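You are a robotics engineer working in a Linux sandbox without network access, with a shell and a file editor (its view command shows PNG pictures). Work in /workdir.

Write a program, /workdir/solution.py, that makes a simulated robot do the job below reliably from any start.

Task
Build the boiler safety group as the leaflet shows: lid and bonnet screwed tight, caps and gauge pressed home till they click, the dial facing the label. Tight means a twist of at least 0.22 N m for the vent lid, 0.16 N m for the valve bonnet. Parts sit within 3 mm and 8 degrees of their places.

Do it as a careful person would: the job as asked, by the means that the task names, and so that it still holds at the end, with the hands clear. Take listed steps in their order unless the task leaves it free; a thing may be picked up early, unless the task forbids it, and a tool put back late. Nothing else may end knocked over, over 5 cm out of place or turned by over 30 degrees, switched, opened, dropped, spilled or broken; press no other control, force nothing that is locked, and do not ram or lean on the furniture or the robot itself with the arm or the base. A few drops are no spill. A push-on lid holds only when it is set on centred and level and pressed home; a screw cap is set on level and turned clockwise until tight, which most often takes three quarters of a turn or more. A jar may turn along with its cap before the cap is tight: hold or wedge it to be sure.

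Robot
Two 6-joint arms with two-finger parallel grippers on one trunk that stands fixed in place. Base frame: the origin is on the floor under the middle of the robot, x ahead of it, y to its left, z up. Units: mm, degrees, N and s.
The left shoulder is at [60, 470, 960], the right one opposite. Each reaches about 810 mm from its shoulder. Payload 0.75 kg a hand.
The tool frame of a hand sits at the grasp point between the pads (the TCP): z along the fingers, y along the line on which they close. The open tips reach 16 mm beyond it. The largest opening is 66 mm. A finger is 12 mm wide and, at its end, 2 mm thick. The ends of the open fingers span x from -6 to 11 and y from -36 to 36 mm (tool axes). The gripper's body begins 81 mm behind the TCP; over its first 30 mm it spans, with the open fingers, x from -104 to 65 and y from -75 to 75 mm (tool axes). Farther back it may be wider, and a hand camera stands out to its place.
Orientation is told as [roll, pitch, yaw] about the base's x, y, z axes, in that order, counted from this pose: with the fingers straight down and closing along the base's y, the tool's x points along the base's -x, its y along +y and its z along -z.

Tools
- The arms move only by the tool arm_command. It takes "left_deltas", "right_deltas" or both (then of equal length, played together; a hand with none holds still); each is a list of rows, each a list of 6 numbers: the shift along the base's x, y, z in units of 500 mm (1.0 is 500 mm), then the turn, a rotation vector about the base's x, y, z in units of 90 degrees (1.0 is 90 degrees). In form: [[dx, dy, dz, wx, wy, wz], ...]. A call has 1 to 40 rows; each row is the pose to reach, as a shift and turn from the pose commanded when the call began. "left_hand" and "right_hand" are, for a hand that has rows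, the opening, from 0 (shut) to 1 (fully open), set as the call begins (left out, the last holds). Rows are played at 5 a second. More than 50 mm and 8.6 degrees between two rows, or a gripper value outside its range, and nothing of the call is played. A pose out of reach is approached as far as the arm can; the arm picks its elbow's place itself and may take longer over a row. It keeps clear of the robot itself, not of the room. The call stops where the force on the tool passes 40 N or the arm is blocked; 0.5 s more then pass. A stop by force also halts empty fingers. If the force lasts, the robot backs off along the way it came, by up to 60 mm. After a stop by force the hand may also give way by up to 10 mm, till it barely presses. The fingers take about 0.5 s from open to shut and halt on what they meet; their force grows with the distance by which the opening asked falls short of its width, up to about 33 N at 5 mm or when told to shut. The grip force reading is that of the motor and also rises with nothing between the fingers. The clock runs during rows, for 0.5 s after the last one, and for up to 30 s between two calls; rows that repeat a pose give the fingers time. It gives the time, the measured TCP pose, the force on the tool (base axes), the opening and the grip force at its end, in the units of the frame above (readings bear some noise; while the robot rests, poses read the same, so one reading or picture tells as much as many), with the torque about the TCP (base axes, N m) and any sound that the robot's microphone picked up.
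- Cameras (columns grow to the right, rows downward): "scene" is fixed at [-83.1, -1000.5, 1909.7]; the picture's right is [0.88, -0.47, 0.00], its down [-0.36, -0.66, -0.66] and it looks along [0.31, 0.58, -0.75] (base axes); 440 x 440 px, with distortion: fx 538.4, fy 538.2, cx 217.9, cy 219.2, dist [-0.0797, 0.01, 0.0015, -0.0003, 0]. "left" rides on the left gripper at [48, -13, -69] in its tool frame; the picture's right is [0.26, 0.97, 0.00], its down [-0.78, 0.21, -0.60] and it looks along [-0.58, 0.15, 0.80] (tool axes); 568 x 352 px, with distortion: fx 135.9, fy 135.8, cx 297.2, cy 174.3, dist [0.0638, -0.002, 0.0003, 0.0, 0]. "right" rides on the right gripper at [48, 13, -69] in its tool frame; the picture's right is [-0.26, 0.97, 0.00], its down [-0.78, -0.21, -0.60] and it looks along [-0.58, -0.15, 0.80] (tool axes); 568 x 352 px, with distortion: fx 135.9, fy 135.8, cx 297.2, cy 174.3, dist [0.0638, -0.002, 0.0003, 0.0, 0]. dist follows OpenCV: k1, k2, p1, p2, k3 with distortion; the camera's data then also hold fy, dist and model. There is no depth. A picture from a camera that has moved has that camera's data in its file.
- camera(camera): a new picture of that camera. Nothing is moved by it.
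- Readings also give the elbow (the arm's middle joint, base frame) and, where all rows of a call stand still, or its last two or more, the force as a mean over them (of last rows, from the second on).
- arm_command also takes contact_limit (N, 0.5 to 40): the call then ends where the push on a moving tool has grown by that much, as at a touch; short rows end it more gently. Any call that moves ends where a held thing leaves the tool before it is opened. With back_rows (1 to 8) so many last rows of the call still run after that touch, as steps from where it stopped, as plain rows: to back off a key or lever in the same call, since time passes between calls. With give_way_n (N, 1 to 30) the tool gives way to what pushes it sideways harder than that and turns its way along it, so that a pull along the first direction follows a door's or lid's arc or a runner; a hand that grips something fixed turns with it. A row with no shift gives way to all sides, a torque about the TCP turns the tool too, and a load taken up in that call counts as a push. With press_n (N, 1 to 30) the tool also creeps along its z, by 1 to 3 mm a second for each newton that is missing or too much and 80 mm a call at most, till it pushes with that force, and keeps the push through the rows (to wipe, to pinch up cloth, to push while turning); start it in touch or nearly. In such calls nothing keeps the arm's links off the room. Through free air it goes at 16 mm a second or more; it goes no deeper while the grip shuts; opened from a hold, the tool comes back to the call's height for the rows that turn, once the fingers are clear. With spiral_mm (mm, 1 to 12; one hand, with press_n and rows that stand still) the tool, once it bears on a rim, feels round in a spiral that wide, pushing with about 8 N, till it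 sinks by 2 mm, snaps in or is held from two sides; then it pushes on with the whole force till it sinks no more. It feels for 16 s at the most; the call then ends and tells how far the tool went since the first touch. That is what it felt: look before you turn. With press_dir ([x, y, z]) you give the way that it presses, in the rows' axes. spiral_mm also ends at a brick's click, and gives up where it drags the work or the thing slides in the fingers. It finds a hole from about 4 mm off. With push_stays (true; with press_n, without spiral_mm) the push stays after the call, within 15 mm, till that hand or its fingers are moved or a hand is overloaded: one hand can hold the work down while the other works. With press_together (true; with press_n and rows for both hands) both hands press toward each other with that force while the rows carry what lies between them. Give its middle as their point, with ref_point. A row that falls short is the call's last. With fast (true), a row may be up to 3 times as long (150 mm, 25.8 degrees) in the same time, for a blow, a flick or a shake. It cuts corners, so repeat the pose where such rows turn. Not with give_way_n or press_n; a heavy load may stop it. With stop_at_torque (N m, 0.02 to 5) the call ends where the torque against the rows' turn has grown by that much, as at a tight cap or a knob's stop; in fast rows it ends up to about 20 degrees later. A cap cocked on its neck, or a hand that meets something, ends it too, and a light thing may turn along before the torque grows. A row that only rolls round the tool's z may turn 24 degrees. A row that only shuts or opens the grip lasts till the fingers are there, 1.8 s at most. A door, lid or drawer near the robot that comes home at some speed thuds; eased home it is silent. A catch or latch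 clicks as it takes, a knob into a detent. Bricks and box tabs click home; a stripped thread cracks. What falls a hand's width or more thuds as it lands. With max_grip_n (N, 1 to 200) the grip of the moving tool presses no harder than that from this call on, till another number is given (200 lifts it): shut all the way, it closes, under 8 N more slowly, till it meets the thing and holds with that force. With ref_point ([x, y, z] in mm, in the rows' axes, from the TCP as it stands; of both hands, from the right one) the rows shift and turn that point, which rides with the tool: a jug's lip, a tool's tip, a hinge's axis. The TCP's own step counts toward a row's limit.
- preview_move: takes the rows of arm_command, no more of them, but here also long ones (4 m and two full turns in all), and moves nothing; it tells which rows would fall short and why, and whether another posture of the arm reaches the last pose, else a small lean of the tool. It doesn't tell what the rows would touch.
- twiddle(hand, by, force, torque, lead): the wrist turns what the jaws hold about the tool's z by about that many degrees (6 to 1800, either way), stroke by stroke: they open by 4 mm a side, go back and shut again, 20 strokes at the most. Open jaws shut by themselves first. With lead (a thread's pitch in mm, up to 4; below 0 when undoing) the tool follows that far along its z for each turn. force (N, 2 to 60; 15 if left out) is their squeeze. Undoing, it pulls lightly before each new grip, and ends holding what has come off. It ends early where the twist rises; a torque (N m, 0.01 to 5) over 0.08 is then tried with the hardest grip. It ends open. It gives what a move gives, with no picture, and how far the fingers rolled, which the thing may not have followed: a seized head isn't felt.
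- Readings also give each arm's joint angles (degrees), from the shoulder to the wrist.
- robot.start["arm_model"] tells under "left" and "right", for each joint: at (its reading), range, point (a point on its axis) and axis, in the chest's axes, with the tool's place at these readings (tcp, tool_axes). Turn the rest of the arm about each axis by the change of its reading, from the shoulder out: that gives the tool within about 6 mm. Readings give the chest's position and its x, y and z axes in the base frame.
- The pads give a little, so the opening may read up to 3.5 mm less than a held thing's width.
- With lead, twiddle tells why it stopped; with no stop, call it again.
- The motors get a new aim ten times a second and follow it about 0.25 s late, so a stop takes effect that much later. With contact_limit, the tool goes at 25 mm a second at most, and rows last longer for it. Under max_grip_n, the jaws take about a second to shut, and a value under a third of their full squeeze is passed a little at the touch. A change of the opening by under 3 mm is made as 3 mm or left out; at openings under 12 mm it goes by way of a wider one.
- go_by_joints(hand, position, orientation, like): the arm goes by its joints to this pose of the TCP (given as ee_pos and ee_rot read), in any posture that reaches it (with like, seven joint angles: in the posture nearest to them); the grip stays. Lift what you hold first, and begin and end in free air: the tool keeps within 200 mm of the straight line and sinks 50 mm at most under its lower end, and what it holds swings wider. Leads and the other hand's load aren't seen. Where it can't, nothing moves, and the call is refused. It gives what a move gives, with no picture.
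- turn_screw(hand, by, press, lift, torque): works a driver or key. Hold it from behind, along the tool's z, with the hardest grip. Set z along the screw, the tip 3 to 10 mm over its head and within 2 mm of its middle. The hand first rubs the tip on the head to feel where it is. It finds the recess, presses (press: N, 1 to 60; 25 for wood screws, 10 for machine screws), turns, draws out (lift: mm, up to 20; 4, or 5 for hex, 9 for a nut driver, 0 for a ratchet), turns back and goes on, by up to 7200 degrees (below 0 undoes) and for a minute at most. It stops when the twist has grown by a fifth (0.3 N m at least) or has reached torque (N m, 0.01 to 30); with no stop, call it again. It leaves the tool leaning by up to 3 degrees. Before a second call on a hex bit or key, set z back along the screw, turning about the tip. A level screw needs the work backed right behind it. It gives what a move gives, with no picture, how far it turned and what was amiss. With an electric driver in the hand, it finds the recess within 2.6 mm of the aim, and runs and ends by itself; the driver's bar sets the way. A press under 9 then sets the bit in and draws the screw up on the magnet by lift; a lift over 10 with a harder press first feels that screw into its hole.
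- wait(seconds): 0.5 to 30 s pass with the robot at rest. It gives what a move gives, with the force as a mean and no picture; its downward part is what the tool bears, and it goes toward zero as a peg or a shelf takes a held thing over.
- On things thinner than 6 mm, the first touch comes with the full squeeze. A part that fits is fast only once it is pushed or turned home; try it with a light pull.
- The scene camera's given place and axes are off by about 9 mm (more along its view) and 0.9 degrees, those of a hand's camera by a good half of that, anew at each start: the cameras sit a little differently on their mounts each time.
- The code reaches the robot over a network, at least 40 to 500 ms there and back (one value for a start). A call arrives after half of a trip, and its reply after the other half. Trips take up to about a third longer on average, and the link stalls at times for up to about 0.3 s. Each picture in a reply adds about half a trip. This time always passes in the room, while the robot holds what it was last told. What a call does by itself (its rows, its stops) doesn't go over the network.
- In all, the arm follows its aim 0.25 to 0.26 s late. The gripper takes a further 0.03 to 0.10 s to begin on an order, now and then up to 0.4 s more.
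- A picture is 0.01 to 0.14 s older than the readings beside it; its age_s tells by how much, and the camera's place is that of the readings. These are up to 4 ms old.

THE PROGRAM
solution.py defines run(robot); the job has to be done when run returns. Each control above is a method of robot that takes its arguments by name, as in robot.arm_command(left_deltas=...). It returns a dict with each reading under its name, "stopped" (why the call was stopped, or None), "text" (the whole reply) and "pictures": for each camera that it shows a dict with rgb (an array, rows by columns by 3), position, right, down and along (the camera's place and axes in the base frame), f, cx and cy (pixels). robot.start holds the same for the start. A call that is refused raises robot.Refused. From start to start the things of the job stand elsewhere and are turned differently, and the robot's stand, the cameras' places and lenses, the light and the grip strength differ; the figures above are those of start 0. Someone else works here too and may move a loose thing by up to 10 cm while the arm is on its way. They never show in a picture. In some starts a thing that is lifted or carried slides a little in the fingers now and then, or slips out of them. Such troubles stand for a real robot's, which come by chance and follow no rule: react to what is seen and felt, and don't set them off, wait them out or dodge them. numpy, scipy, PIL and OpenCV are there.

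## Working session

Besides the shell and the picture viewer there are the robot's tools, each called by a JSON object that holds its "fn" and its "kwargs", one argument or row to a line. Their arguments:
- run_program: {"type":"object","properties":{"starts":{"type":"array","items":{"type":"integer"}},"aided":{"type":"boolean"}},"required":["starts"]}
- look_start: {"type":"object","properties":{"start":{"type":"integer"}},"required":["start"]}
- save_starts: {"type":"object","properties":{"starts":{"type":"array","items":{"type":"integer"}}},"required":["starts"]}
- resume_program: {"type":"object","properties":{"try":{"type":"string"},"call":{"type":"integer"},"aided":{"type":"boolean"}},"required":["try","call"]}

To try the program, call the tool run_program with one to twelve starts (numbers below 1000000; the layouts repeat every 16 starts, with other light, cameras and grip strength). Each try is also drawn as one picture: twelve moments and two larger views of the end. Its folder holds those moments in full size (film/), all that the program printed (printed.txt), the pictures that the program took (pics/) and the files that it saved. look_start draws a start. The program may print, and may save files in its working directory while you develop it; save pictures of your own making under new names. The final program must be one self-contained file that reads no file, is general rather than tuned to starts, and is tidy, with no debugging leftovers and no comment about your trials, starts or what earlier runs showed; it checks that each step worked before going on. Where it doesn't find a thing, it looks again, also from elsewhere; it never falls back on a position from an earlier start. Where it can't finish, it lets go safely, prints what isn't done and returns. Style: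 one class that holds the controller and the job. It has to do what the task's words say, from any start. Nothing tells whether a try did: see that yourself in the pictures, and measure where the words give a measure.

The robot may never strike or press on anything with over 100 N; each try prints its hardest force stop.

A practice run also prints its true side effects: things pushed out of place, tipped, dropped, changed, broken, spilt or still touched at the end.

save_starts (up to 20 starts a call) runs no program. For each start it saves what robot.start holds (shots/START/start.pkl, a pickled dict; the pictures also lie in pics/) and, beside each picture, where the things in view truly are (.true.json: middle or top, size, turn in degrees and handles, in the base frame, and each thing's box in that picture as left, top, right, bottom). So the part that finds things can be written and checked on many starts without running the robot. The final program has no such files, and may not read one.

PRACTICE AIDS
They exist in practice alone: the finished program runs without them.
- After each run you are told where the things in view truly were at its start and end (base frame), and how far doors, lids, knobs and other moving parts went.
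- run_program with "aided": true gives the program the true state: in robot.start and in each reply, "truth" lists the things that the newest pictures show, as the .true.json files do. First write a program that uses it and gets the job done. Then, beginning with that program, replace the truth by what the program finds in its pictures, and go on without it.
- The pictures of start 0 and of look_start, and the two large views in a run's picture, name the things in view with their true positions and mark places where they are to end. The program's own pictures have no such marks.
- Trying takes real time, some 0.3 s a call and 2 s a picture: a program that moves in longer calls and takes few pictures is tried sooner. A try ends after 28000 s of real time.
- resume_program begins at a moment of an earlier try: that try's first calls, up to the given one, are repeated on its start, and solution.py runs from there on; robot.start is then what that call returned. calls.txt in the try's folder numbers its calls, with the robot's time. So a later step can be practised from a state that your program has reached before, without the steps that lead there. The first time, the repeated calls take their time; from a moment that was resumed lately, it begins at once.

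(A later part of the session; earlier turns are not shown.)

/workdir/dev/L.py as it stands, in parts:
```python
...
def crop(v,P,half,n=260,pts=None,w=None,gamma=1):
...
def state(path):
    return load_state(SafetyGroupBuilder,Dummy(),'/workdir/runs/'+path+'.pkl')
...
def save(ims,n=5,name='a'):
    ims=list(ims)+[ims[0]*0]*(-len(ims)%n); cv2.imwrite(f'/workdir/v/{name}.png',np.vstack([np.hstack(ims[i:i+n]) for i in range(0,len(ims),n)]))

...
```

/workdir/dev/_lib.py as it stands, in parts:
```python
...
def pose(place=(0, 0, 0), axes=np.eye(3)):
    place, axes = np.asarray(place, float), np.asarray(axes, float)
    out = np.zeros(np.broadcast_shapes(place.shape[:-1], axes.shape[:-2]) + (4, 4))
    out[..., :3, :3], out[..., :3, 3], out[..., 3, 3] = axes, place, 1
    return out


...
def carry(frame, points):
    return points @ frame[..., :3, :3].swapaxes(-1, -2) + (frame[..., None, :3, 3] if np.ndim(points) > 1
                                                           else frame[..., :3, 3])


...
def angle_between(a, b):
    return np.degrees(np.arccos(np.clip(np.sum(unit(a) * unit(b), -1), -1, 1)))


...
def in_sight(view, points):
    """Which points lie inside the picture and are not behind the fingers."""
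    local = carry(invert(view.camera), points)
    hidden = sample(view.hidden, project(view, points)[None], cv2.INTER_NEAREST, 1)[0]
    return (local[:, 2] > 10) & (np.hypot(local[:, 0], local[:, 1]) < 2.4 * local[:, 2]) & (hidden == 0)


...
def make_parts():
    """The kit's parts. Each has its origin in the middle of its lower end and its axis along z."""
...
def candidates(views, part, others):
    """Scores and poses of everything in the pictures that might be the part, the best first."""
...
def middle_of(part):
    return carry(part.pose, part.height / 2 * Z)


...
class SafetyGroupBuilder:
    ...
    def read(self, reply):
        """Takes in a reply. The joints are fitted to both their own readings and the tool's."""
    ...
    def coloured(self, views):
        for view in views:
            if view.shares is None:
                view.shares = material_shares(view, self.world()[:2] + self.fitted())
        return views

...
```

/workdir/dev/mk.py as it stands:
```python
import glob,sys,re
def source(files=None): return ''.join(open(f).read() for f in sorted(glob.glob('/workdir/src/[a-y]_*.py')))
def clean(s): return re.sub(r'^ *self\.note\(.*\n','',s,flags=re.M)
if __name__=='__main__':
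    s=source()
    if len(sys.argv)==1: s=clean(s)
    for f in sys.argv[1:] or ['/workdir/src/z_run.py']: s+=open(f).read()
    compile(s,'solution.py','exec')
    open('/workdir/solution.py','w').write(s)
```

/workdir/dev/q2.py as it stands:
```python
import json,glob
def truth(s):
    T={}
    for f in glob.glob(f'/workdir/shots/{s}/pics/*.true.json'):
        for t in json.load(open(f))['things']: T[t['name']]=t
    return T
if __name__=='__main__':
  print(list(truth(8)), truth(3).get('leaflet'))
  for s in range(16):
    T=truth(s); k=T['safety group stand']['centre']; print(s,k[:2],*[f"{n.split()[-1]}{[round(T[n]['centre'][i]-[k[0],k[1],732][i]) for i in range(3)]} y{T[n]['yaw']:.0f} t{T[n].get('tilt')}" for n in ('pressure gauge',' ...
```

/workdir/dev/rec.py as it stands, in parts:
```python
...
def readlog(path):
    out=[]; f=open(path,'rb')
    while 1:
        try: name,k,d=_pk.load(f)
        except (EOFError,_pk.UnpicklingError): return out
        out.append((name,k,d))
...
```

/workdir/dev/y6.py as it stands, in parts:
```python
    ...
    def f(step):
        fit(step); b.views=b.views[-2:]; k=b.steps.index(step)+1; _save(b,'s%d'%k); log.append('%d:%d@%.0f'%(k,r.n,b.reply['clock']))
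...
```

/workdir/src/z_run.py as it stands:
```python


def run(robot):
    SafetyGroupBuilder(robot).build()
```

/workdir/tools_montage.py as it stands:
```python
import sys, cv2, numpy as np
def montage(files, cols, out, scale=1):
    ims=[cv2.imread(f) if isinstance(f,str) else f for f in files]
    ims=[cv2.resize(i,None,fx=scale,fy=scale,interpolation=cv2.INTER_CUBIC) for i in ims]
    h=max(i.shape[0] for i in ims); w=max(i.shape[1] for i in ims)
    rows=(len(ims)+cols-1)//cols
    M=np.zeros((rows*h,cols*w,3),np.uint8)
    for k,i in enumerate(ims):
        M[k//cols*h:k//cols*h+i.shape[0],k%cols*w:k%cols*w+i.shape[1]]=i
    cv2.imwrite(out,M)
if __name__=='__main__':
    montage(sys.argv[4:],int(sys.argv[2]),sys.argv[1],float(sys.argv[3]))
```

View /workdir/start0/pics/000_scene.png

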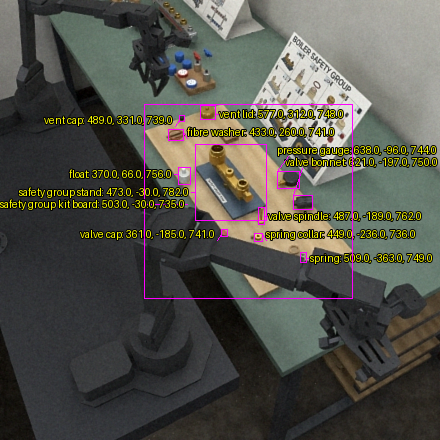

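```bash
cd /workdir/dev; ls ../runs/035_start167/dbg_* | grep -n "dbg_05[1-5]" | head -3; python - <<'E'
import glob,cv2,numpy as np
fs=[f for f in sorted(glob.glob('/workdir/runs/035_start167/dbg_*.png')) if 514<=int(f.split('_')[-2])<=565][:15]
ims=[cv2.imread(f) for f in fs]; n=5
ims+=[ims[0]*0]*(-len(ims)%n); cv2.imwrite('/workdir/v/a.png',np.vstack([np.hstack(ims[i:i+n]) for i in range(0,len(ims),n)]))
E
```

```text
103:../runs/035_start167/dbg_0514_103.png
104:../runs/035_start167/dbg_0514_104.png
105:../runs/035_start167/dbg_0517_105.png
```

View /workdir/v/a.png

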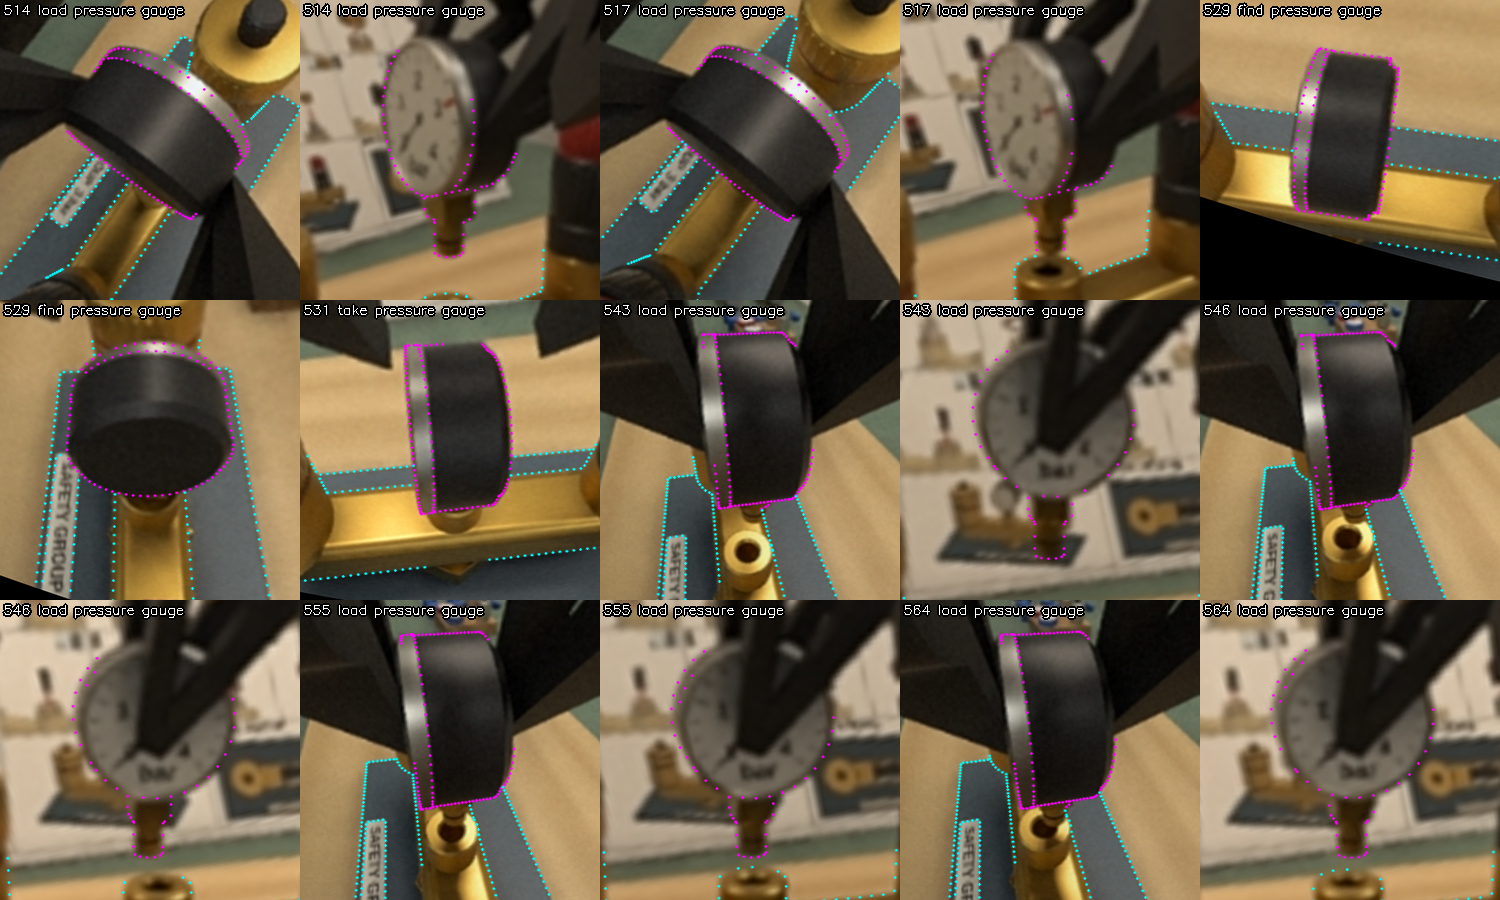

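```bash
cd /workdir/dev; cat > y7.py <<'E'

def run(robot):
    def show(r):
        t=[t for t in r.get('truth',[]) if t['name'] in('pressure gauge','safety group stand')]
        print(r['clock'],r['right_ee_pos'],r['right_ee_rot'],r['right_force'],[l for l in r['text'].split('\n') if not l.startswith(('left','right','chest','clock'))],[(x['centre'],x['yaw'],x['tilt']) for x in t])
    show(robot.start)
    show(robot.arm_command(right_deltas=[[0]*6]*3,press_n=6,press_dir=[0,0,-1],spiral_mm=6))
    show(robot.wait(seconds=1))
E
python mk.py rec.py dbg.py y7.py
```

```text
(no output)
```

{"fn": "resume_program", "kwargs": {
  "try": "035_start167",
  "call": 551,
  "aided": true
}}

```text
start 167: the program ran to its end; ended at 1091 s after 2 calls; force stops 0; side effects: group gauge is still touched; picture: runs/036_start167/film.png
truly, at the start (base frame, mm): float middle [602.0, 237.0, 756.0], turned 55.0 degrees; fibre washer middle [483.0, 260.0, 741.0], turned -90.0 degrees; valve spindle middle [556.0, -252.0, 762.0], turned 146.0 degrees; spring middle [414.0, 87.0, 749.0], turned 8.0 degrees; spring collar middle [465.0, -219.0, 736.0], turned -156.0 degrees; vent lid middle [637.0, 58.0, 748.0], turned 99.0 degrees; vent cap middle [567.0, 337.0, 739.0], turned -160.0 degrees; valve bonnet middle [669.0, -168.0, 750.0], turned -85.0 degrees; valve cap middle [420.0, -109.0, 741.0], turned -37.0 degrees; pressure gauge middle [631.0, -82.0, 744.0], turned -95.0 degrees; safety group stand middle [523.0, -30.0, 782.0], turned -90.0 degrees; safety group kit board middle [553.0, -30.0, 735.0], turned -90.0 degrees
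truly, at the end (base frame, mm): float middle [522.0, 40.0, 816.0], turned 0.0 degrees; fibre washer middle [521.0, 41.0, 821.0], turned 30.0 degrees; valve spindle middle [512.0, -109.0, 828.0], turned 91.0 degrees; spring middle [512.0, -109.0, 821.0], turned -25.0 degrees; spring collar middle [512.0, -109.0, 842.0], turned 121.0 degrees; vent lid middle [521.0, 40.0, 839.0], turned 142.0 degrees; vent cap middle [521.0, 40.0, 853.0], turned -116.0 degrees; valve bonnet middle [511.0, -109.0, 836.0], turned -167.0 degrees; valve cap middle [511.0, -109.0, 862.0], turned -41.0 degrees; pressure gauge middle [517.0, -33.0, 829.0], turned -95.0 degrees; safety group stand middle [516.0, -34.0, 782.0], turned -94.0 degrees; safety group kit board middle [553.0, -30.0, 735.0], turned -90.0 degrees; leaflet middle [865.0, -116.0, 853.0], turned -85.0 degrees
1083.8 [519.1, -32.4, 857.4] [-0.8, -24.3, 88.8] [-6.1, -6.0, 1.1] [] [([520.0, -32.0, 841.0], -95.0, 3), ([516.0, -34.0, 782.0], -94.0, 0)]
1088.9 [516.0, -33.1, 846.1] [0.5, -23.6, 88.2] [-2.5, -3.3, 2.0] ['the right tool went since the first touch: [-3.1, -1.0, -11.5]', 'stopped in row 3 (right hand): it sank and bears again, or is held from two sides; the commanded pose is now the measured one'] [([516.0, -33.0, 829.0], -95.0, 2), ([516.0, -34.0, 782.0], -94.0, 0)]
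1090.7 [516.1, -33.2, 846.2] [0.5, -23.6, 88.2] [-1.3, -1.6, 0.2] [] [([517.0, -33.0, 829.0], -95.0, 2), ([516.0, -34.0, 782.0], -94.0, 0)]
```

```bash
cd /workdir/dev; cat > mv.py <<'E'
import sys,glob,pickle,numpy as np
exec(open('/workdir/dev/rec.py').read())
for d in sorted(glob.glob(f'/workdir/runs/{sys.argv[1]}*')):
    log=readlog(d+'/log.pkl'); N={}
    for l in open(d+'/notes.txt'):
        w=l.split(); N.setdefault(int(w[0]),' '.join(w[2:4]))
    last={}; out=[]
    for i,(name,k,r) in enumerate(log):
        for t in r.get('truth',[]):
            if t['name'] in sys.argv[2:] or t['name'].startswith('safety'):
                v=np.r_[t['centre'],t['yaw']]
                if t['name'] in last and abs(v-last[t['name']]).max()>=2:
                    n=min([j for j in N if j>=i] or [0]); out.append(f"{i} {t['name'][-5:]} {(v-last[t['name']]).astype(int)} ({N.get(n)})"); last[t['name']]=v
                last.setdefault(t['name'],v)
    print(d[-12:],'; '.join(out))
E
python mv.py 035; python mv.py 035_start171 'valve bonnet' 'pressure gauge'; grep -n -v stroke ../runs/035_start171/notes.txt | tail -32 | cut -c1-190
```

```text
035_start160 
035_start161 
035_start162 
035_start164 
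035_start165 
035_start167 308 stand [-7 -4  0 -4] (seat spring)
035_start168 408 stand [-2  1  0  0] (stroke bonnet)
035_start171 
035_start172 585 stand [-2 -1  1  0] (load cap)
035_start174 442 stand [-2 -1  0  0] (stroke bonnet)
035_start171 50 onnet [ -3 -15   0 -84] (shut float); 453 gauge [ 52 -46 -28 -84] (find bonnet); 454 gauge [ 2  2 -2  2] (find bonnet)
127:417 841 lower collar 113 [1.5 2.5 118.9] [6.0 6.0 -0.0]  |T [2.0 -73.0 123.0] err [-0.4 -0.1 0.4] foot 118.0 tilt 1/1
128:420 843 load collar ([0.2 -0.1 -0.3 0.4] 0.94 67) ([0.2 -0.1 -0.5 0.6] 0.93 69)  |T [1.0 -75.0 142.0] err [-0.4 -0.4 0.2] foot 137.0 tilt 1/0
129:424 850 aimed collar [-0.5 -0.6 133.2]  |T [0.0 -75.0 137.0] err [-0.3 -1.0 0.7] foot 132.0 tilt 2/1
130:425 852 lower collar 122 [1.6 0.5 125.1] [6.0 5.0 -1.0]  |T [2.0 -75.0 129.0] err [-0.3 -0.1 0.6] foot 125.0 tilt 0/1
131:426 855 lower collar 113 [0.5 1.4 114.3] [1.0 1.0 2.0]  |T [1.0 -74.0 119.0] err [-0.4 -0.1 -0.2] foot 114.0 tilt 1/1
132:427 857 lower collar 104 [1.4 0.2 106.2] [-1.0 -1.0 2.0]  |T [2.0 -75.0 111.0] err [-0.5 -0.4 -0.3] foot 106.0 tilt 0/1
133:431 861 seat collar (106.6 0.81 72) (106.7 0.81 72) (106.8 0.81 72) (107.2 0.64 80) [0.4 -0.1 0.8 0.3 0.9 0.0]  |T [1.0 -75.0 110.0] err [-0.4 -0.7 1.3] foot 106.0 tilt 0/1
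134:436 873 find bonnet (0.27 0.27 0.27 0.23 0.24)  |T [130.0 -239.0 18.0] err [41.2 414.7 1.2] foot -10.0 tilt 93/93
135:440 882 find bonnet (0.26 0.26 0.15)  |T [130.0 -239.0 18.0] err [44.2 418.4 1.0] foot -10.0 tilt 93/93
136:454 910 find bonnet (-0.02 0.16 0.13)  |T [130.0 -239.0 18.0] err [45.6 375.4 -3.6] foot -10.0 tilt 93/91
137:458 919 find bonnet (0.2 0.35 0.17)  |T [130.0 -239.0 18.0] err [67.5 371.8 -10.9] foot -10.0 tilt 93/93
138:464 930 find bonnet (0.3 0.31 0.2)  |T [130.0 -239.0 18.0] err [61.7 378.8 -10.9] foot -10.0 tilt 93/93
139:563 1145 TROUBLE  the valve bonnet is nowhere to be seen 
140:573 1165 find bonnet (0.26 0.29 0.19)  |T [130.0 -239.0 18.0] err [62.2 375.0 -10.9] foot -10.0 tilt 93/93
141:579 1178 find bonnet (0.09 0.35 0.14)  |T [130.0 -239.0 18.0] err [65.9 372.2 -10.9] foot -10.0 tilt 93/93
142:678 1396 TROUBLE  the valve bonnet is nowhere to be seen 
143:688 1415 find bonnet (0.25 0.29 0.2)  |T [130.0 -239.0 18.0] err [63.0 373.9 -10.9] foot -10.0 tilt 93/93
144:694 1429 find bonnet (0.08 0.34 0.14)  |T [130.0 -239.0 18.0] err [66.3 372.2 -10.9] foot -10.0 tilt 93/93
145:793 1647 TROUBLE  the valve bonnet is nowhere to be seen 
146:803 1667 find bonnet (0.25 0.28 0.18)  |T [130.0 -239.0 18.0] err [61.3 374.7 -10.9] foot -10.0 tilt 93/93
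147:809 1681 find bonnet (0.14 0.35 0.15)  |T [130.0 -239.0 18.0] err [65.9 372.3 -10.9] foot -10.0 tilt 93/93
148:908 1905 TROUBLE  the valve bonnet is nowhere to be seen 
149:918 1925 find bonnet (0.27 0.28 0.18)  |T [130.0 -239.0 18.0] err [63.5 374.2 -10.9] foot -10.0 tilt 93/93
150:924 1938 find bonnet (0.15 0.35 0.13)  |T [130.0 -239.0 18.0] err [65.5 377.0 -11.0] foot -10.0 tilt 93/93
151:1023 2159 TROUBLE  the valve bonnet is nowhere to be seen 
152:1033 2178 find bonnet (0.28 0.28 0.19)  |T [130.0 -239.0 18.0] err [61.9 375.0 -10.9] foot -10.0 tilt 93/93
153:1039 2191 find bonnet (0.08 0.34 0.14)  |T [130.0 -239.0 18.0] err [65.8 372.4 -10.9] foot -10.0 tilt 93/93
154:1138 2410 TROUBLE  the valve bonnet is nowhere to be seen 
155:1148 2430 find bonnet (0.23 0.29 0.18)  |T [130.0 -239.0 18.0] err [61.9 374.9 -10.9] foot -10.0 tilt 93/93
156:1152 2439 find bonnet (0.18 0.3 0.18)  |T [130.0 -239.0 18.0] err [64.7 372.2 -11.0] foot -10.0 tilt 93/93
157:1216 2577 find bonnet (0.21 0.31 0.12)  |T [130.0 -239.0 18.0] err [62.6 374.6 -11.0] foot -10.0 tilt 93/93
158:1319 2809 TROUBLE  the valve bonnet is nowhere to be seen 
```

```bash
cd /workdir/dev; cat > u1.py <<'E'
from L import *
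b=state('035_start171/s0')
for n,p in b.parts.items(): print(n, None if p.pose is None else middle_of(p).round(), None if p.pose is None else angle_between(p.pose[:3,2],Z).round(), np.array(b.robot.truth[n]['centre'])-[573,20,732],b.robot.truth[n]['tilt'])
P=np.array([133,-224,18.]); V=sorted([v for v in b.views if in_sight(v,P[None])[0]],key=lambda v:np.linalg.norm(v.camera[:3,3]-P))[:5]
G=np.array([110,200,50.]); W=sorted([v for v in b.views if in_sight(v,G[None])[0]],key=lambda v:np.linalg.norm(v.camera[:3,3]-G))[:5]
save([crop(v,P,90,300) for v in V]+[crop(v,G,90,300) for v in W])
print([v.camera[:3,3].round() for v in V])
E
python u1.py
```

```text
float [-102.  239.   27.] 0.0 [-100.  239.   24.] 0
fibre washer [-41. 291.  10.] 0.0 [-40. 290.   9.] 0
vent lid [119. 324.  16.] 0.0 [118. 324.  16.] 0
vent cap [ 46. 284.   8.] 0.0 [ 46. 283.   7.] 0
valve spindle [-117. -301.   27.] 0.0 [-115. -301.   30.] 0
spring [  72. -363.   16.] 0.0 [  71. -361.   17.] 0
spring collar [-85. -99.   4.] 0.0 [-85. -99.   4.] 0
valve bonnet [161. 192.  38.] 0.0 [ 132. -224.   18.] 93
valve cap [-141. -174.   -3.] 0.0 [-139. -173.   -3.] 0
pressure gauge [ 141. -211.   12.] 90.0 [146. 190.  36.] 0
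[array([   5., -154.,  194.]), array([  34., -292.,  217.]), array([   5., -250.,  220.]), array([ -26., -335.,  226.]), array([  38., -466.,  235.])]
```

View /workdir/v/a.png

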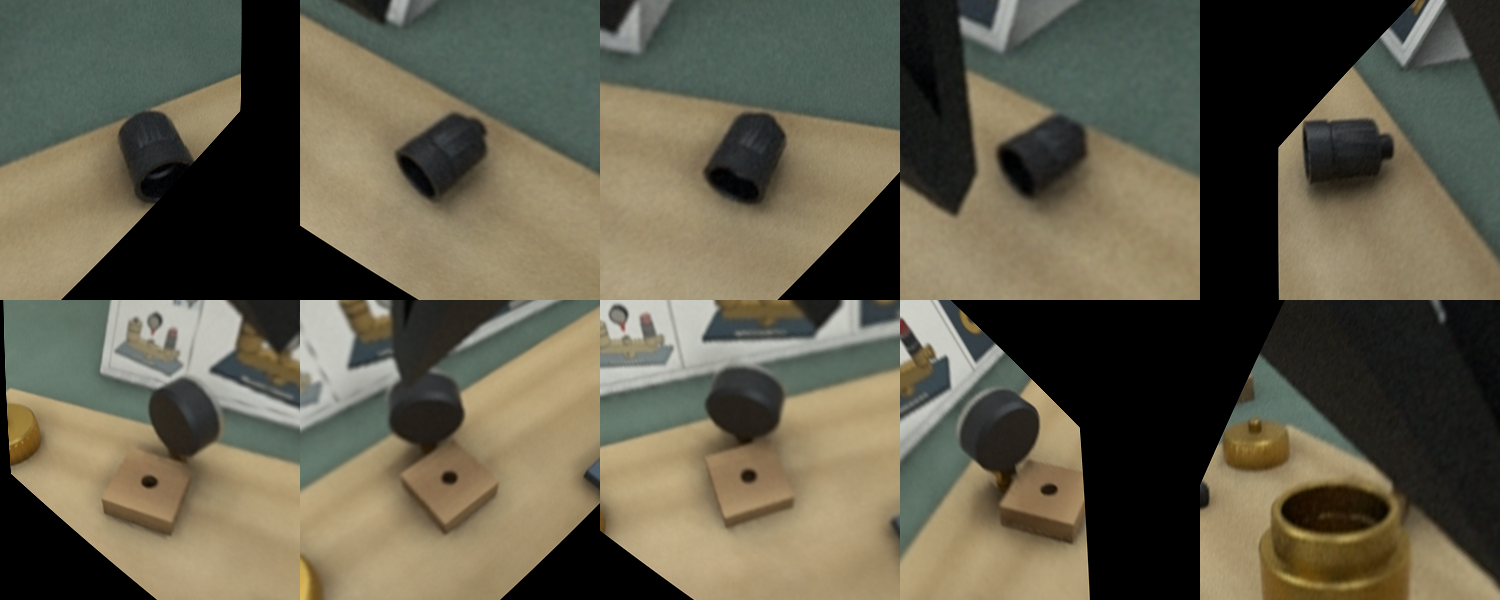

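```bash
cd /workdir/dev; cat > u1.py <<'E'
from L import *
b=state('035_start171/s0'); P={p.name:p for p in make_parts()}; b.parts=P
for n in ('pressure gauge','valve bonnet','vent cap'):
    t=time.time(); C=candidates(b.coloured(b.views),P[n],[b.stand]); print(n,'%.1fs'%(time.time()-t),[(round(s,2),carry(f,P[n].height/2*Z).round().tolist(),angle_between(f[:3,2],Z).round()) for s,f in C[:6]])
E
python u1.py; awk '$1>=285 && $1<=330' ../runs/035_start167/notes.txt | cut -c1-200; python - <<'E'
exec(open('/workdir/dev/rec.py').read().replace('np.set_','#'))
log=readlog('/workdir/runs/035_start167/log.pkl')
for i in range(303,311):
    n,k,r=log[i]; print(i,n,{a:(len(b) if isinstance(b,list) else b) for a,b in k.items()},r['clock'],r['right_ee_pos'],r['right_ee_rot'],r['right_force'],r['right_gripper_width'],[t['centre'] for t in r.get('truth',[]) if t['name'].endswith('stand')])
E
```

```text
pressure gauge 10.3s [(np.float64(0.42), [141.0, -211.0, 12.0], np.float64(90.0)), (np.float64(0.42), [147.0, 190.0, 36.0], np.float64(0.0)), (np.float64(0.39), [112.0, -231.0, 30.0], np.float64(0.0)), (np.float64(0.21), [141.0, -214.0, 12.0], np.float64(90.0)), (np.float64(0.12), [-191.0, 287.0, 24.0], np.float64(0.0)), (np.float64(0.09), [160.0, 192.0, 27.0], np.float64(0.0))]
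valve bonnet 1.0s [(np.float64(0.71), [134.0, -224.0, 15.0], np.float64(93.0)), (np.float64(0.44), [125.0, -226.0, 26.0], np.float64(0.0)), (np.float64(0.34), [161.0, 192.0, 38.0], np.float64(0.0)), (np.float64(0.33), [169.0, 187.0, 26.0], np.float64(0.0)), (np.float64(0.32), [169.0, 189.0, 18.0], np.float64(93.0)), (np.float64(0.32), [167.0, 187.0, 18.0], np.float64(93.0))]
vent cap 3.6s [(np.float64(0.53), [46.0, 284.0, 8.0], np.float64(0.0)), (np.float64(0.49), [47.0, 284.0, 5.0], np.float64(90.0)), (np.float64(0.25), [111.0, -225.0, 8.0], np.float64(90.0)), (np.float64(0.22), [114.0, -226.0, 8.0], np.float64(0.0)), (np.float64(0.11), [-130.0, -193.0, -4.0], np.float64(90.0)), (np.float64(0.11), [-131.0, -158.0, -4.0], np.float64(90.0))]
290 563 shut spring [-0.1 -0.3 -2.8] [-0.3 0.2 0.5] 13.9  |T [-109.0 117.0 18.0] err [0.3 1.8 -2.1] foot 1.0 tilt 0/0
295 571 load spring ([-0.5 -0.5 0.4 -0.5] 0.49 85) ([-0.9 -0.6 1.1 -1.7] 0.48 87)  |T [-1.0 -77.0 167.0] err [2.5 -0.5 -1.2] foot 150.0 tilt 0/1
298 574 load spring ([0.6 0.1 -2.5 1.4] 0.43 84) ([1.4 0.4 -4.1 4.3] 0.47 86)  |T [-3.0 -73.0 153.0] err [1.1 0.4 1.3] foot 136.0 tilt 1/1
301 578 aimed spring [0.6 0.3 130.9]  |T [0.0 -75.0 147.0] err [0.9 0.4 0.9] foot 130.0 tilt 0/1
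302 580 lower spring 119.6 [-0.7 -0.5 118.0] [0.0 -0.0 2.0]  |T [-2.0 -75.0 134.0] err [1.5 -0.4 1.0] foot 117.0 tilt 0/0
303 582 lower spring 108.2 [-0.7 -0.1 106.6] [1.0 1.0 1.0]  |T [-2.0 -75.0 123.0] err [1.4 -0.0 0.6] foot 106.0 tilt 0/0
304 584 lower spring 96.8 [-1.4 -0.4 93.7] [1.0 0.0 2.0]  |T [-2.0 -75.0 110.0] err [0.8 -0.3 0.7] foot 93.0 tilt 0/0
305 586 lower spring 85.4 [-1.3 -0.3 83.3] [0.0 1.0 2.0]  |T [-2.0 -75.0 100.0] err [0.9 -0.3 0.3] foot 83.0 tilt 0/0
306 588 lower spring 74 [0.1 -0.2 72.9] [0.0 0.0 3.0]  |T [-1.0 -75.0 90.0] err [1.1 -0.2 -0.1] foot 72.0 tilt 1/0
310 596 seat spring (72 0 43) (76.1 0 53) (79.3 0 62) (83 0 68) [-0.0 -0.0 11.0 0.0 -0.1 -0.0]  |T [-12.0 -78.0 89.0] err [12.1 3.1 11.0] foot 72.0 tilt 0/0
310 596 TROUBLE  the spring does not sit right 
318 610 seat spring (72.1 0.53 86) (72.2 0.51 86) (80.9 0.39 119) (83.9 0.44 142) [-0.2 0.3 0.1 0.4 -0.1 0.0]  |T [-13.0 -78.0 89.0] err [-0.0 -0.7 0.1] foot 72.0 tilt 0/0
322 618 find collar (0.84 0.84 0.59)  |T [-58.0 -189.0 4.0] err [-0.5 -1.0 0.5] foot 0.0 tilt 0/0
324 623 take collar right w 18.8 cost 7 lean 15 True score 0.82 [-0.2 -0.4 0.0]  |T [-58.0 -189.0 4.0] err [-0.7 -1.4 0.5] foot 0.0 tilt 0/0
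303 arm_command {'right_deltas': 6} 582.4 [521.2, -106.5, 869.1] [-1.4, -30.5, 12.1] [0.6, 0.7, 1.0] 13.9 [[523.0, -30.0, 782.0]]
304 arm_command {'right_deltas': 6} 584.3 [520.7, -106.6, 856.3] [-1.5, -30.3, 12.1] [0.9, 0.1, 1.7] 13.9 [[523.0, -30.0, 782.0]]
305 arm_command {'right_deltas': 5} 586.0 [520.6, -106.7, 846.2] [-1.4, -30.5, 12.1] [0.4, 1.0, 2.4] 13.9 [[523.0, -30.0, 782.0]]
306 arm_command {'right_deltas': 6} 588.0 [522.0, -106.5, 835.8] [-1.4, -30.8, 12.0] [0.2, 0.1, 2.9] 13.9 [[523.0, -30.0, 782.0]]
307 arm_command {'right_deltas': 3, 'right_hand': 0.4181818181818182} 594.1 [522.8, -106.7, 836.9] [-1.3, -30.9, 12.1] [-0.7, -2.1, 7.2] 15.9 [[523.0, -30.0, 782.0]]
308 arm_command {'right_deltas': 6} 596.0 [511.3, -109.3, 838.2] [-2.8, -26.9, 12.1] [12.0, 11.4, -18.6] 16.5 [[516.0, -34.0, 782.0]]Traceback (most recent call last):
  File "<stdin>", line 4, in <module>
KeyError: 'clock'
```

```bash
cd /workdir/dev; python - <<'E'
from q2 import truth
for s in range(16):
    T=truth(s); k=T['safety group stand']['centre']
    print(s,k[:2],[(n.split()[-1] if 'cap' not in n else n,t['tilt'],[int(t['centre'][0]-k[0]),int(t['centre'][1]-k[1]),int(t['centre'][2]-732)]) for n,t in T.items() if (t['tilt'] and not n.startswith('leaf')) or n=='pressure gauge'])
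E
for d in ../runs/035_*; do echo -n "${d: -3}: "; grep aimed $d/notes.txt | awk '{print $4}' | uniq -c | awk '{printf "%s:%s ",$2,$1}'; echo; done
```

```text
0 [473.0, -30.0] [('bonnet', 93, [148, -167, 18]), ('gauge', 90, [165, -66, 12])]
1 [523.0, -30.0] [('bonnet', 93, [138, -102, 18]), ('gauge', 90, [152, 177, 12])]
2 [473.0, 120.0] [('bonnet', 93, [117, -163, 18]), ('gauge', 90, [148, 331, 12])]
3 [423.0, 70.0] [('bonnet', 93, [135, -16, 18]), ('gauge', 90, [142, 341, 12])]
4 [473.0, 20.0] [('bonnet', 93, [163, -123, 18]), ('gauge', 90, [104, 54, 12])]
5 [473.0, 20.0] [('bonnet', 93, [88, -501, 6]), ('gauge', 90, [159, 32, 12])]
6 [523.0, -80.0] [('bonnet', 93, [164, -25, 18]), ('gauge', 90, [155, 270, 12])]
7 [523.0, -30.0] [('bonnet', 93, [146, -138, 18]), ('gauge', 90, [108, -52, 12])]
8 [473.0, 120.0] [('float', 90, [-3, 415, 5]), ('bonnet', 93, [214, -331, 6]), ('gauge', 0, [111, 165, 36])]
9 [423.0, 70.0] [('bonnet', 93, [112, -195, 18]), ('gauge', 90, [200, 239, 6])]
10 [523.0, 120.0] [('bonnet', 90, [169, -18, 17]), ('gauge', 90, [167, 60, 12])]
11 [573.0, 20.0] [('bonnet', 93, [132, -224, 18]), ('gauge', 0, [146, 190, 36])]
12 [573.0, 20.0] [('bonnet', 93, [161, -251, 18]), ('gauge', 90, [114, 136, 12])]
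13 [523.0, 70.0] [('float', 90, [-162, 51, 4]), ('bonnet', 93, [148, -268, 18]), ('gauge', 95, [87, -54, 15])]
14 [473.0, 70.0] [('float', 90, [40, 422, 4]), ('vent cap', 90, [-94, 414, -4]), ('bonnet', 93, [139, -81, 18]), ('valve cap', 33, [-131, -295, 4]), ('gauge', 90, [100, 152, 12])]
15 [523.0, -30.0] [('spindle', 106, [-177, -67, -10]), ('bonnet', 93, [131, -160, 18]), ('gauge', 90, [146, 162, 12])]
160: float:3 washer:1 lid:1 cap:1 spindle:1 spring:1 collar:1 bonnet:2 cap:4 gauge:10 
161: float:3 washer:1 lid:3 cap:1 spindle:1 spring:1 collar:1 bonnet:2 cap:2 gauge:10 
162: float:1 washer:1 lid:8 cap:1 spindle:6 spring:1 collar:1 bonnet:1 cap:1 gauge:12 
164: float:1 washer:3 lid:1 cap:1 spindle:1 spring:1 collar:1 bonnet:1 cap:1 gauge:7 
165: float:1 washer:1 lid:4 cap:2 spindle:1 spring:1 collar:1 bonnet:1 cap:2 gauge:7 
167: float:2 washer:1 lid:2 cap:2 spindle:1 spring:1 collar:1 bonnet:1 cap:2 gauge:12 
168: float:1 washer:1 lid:1 cap:2 spindle:1 spring:2 collar:1 bonnet:1 cap:4 gauge:2 
171: float:7 washer:1 lid:5 cap:4 spindle:1 spring:1 collar:2 
172: float:5 washer:1 lid:4 cap:1 spindle:1 spring:2 collar:1 bonnet:1 cap:6 gauge:3 
174: float:1 washer:1 lid:1 cap:1 spindle:1 spring:1 collar:1 bonnet:3 cap:1 gauge:2 
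```

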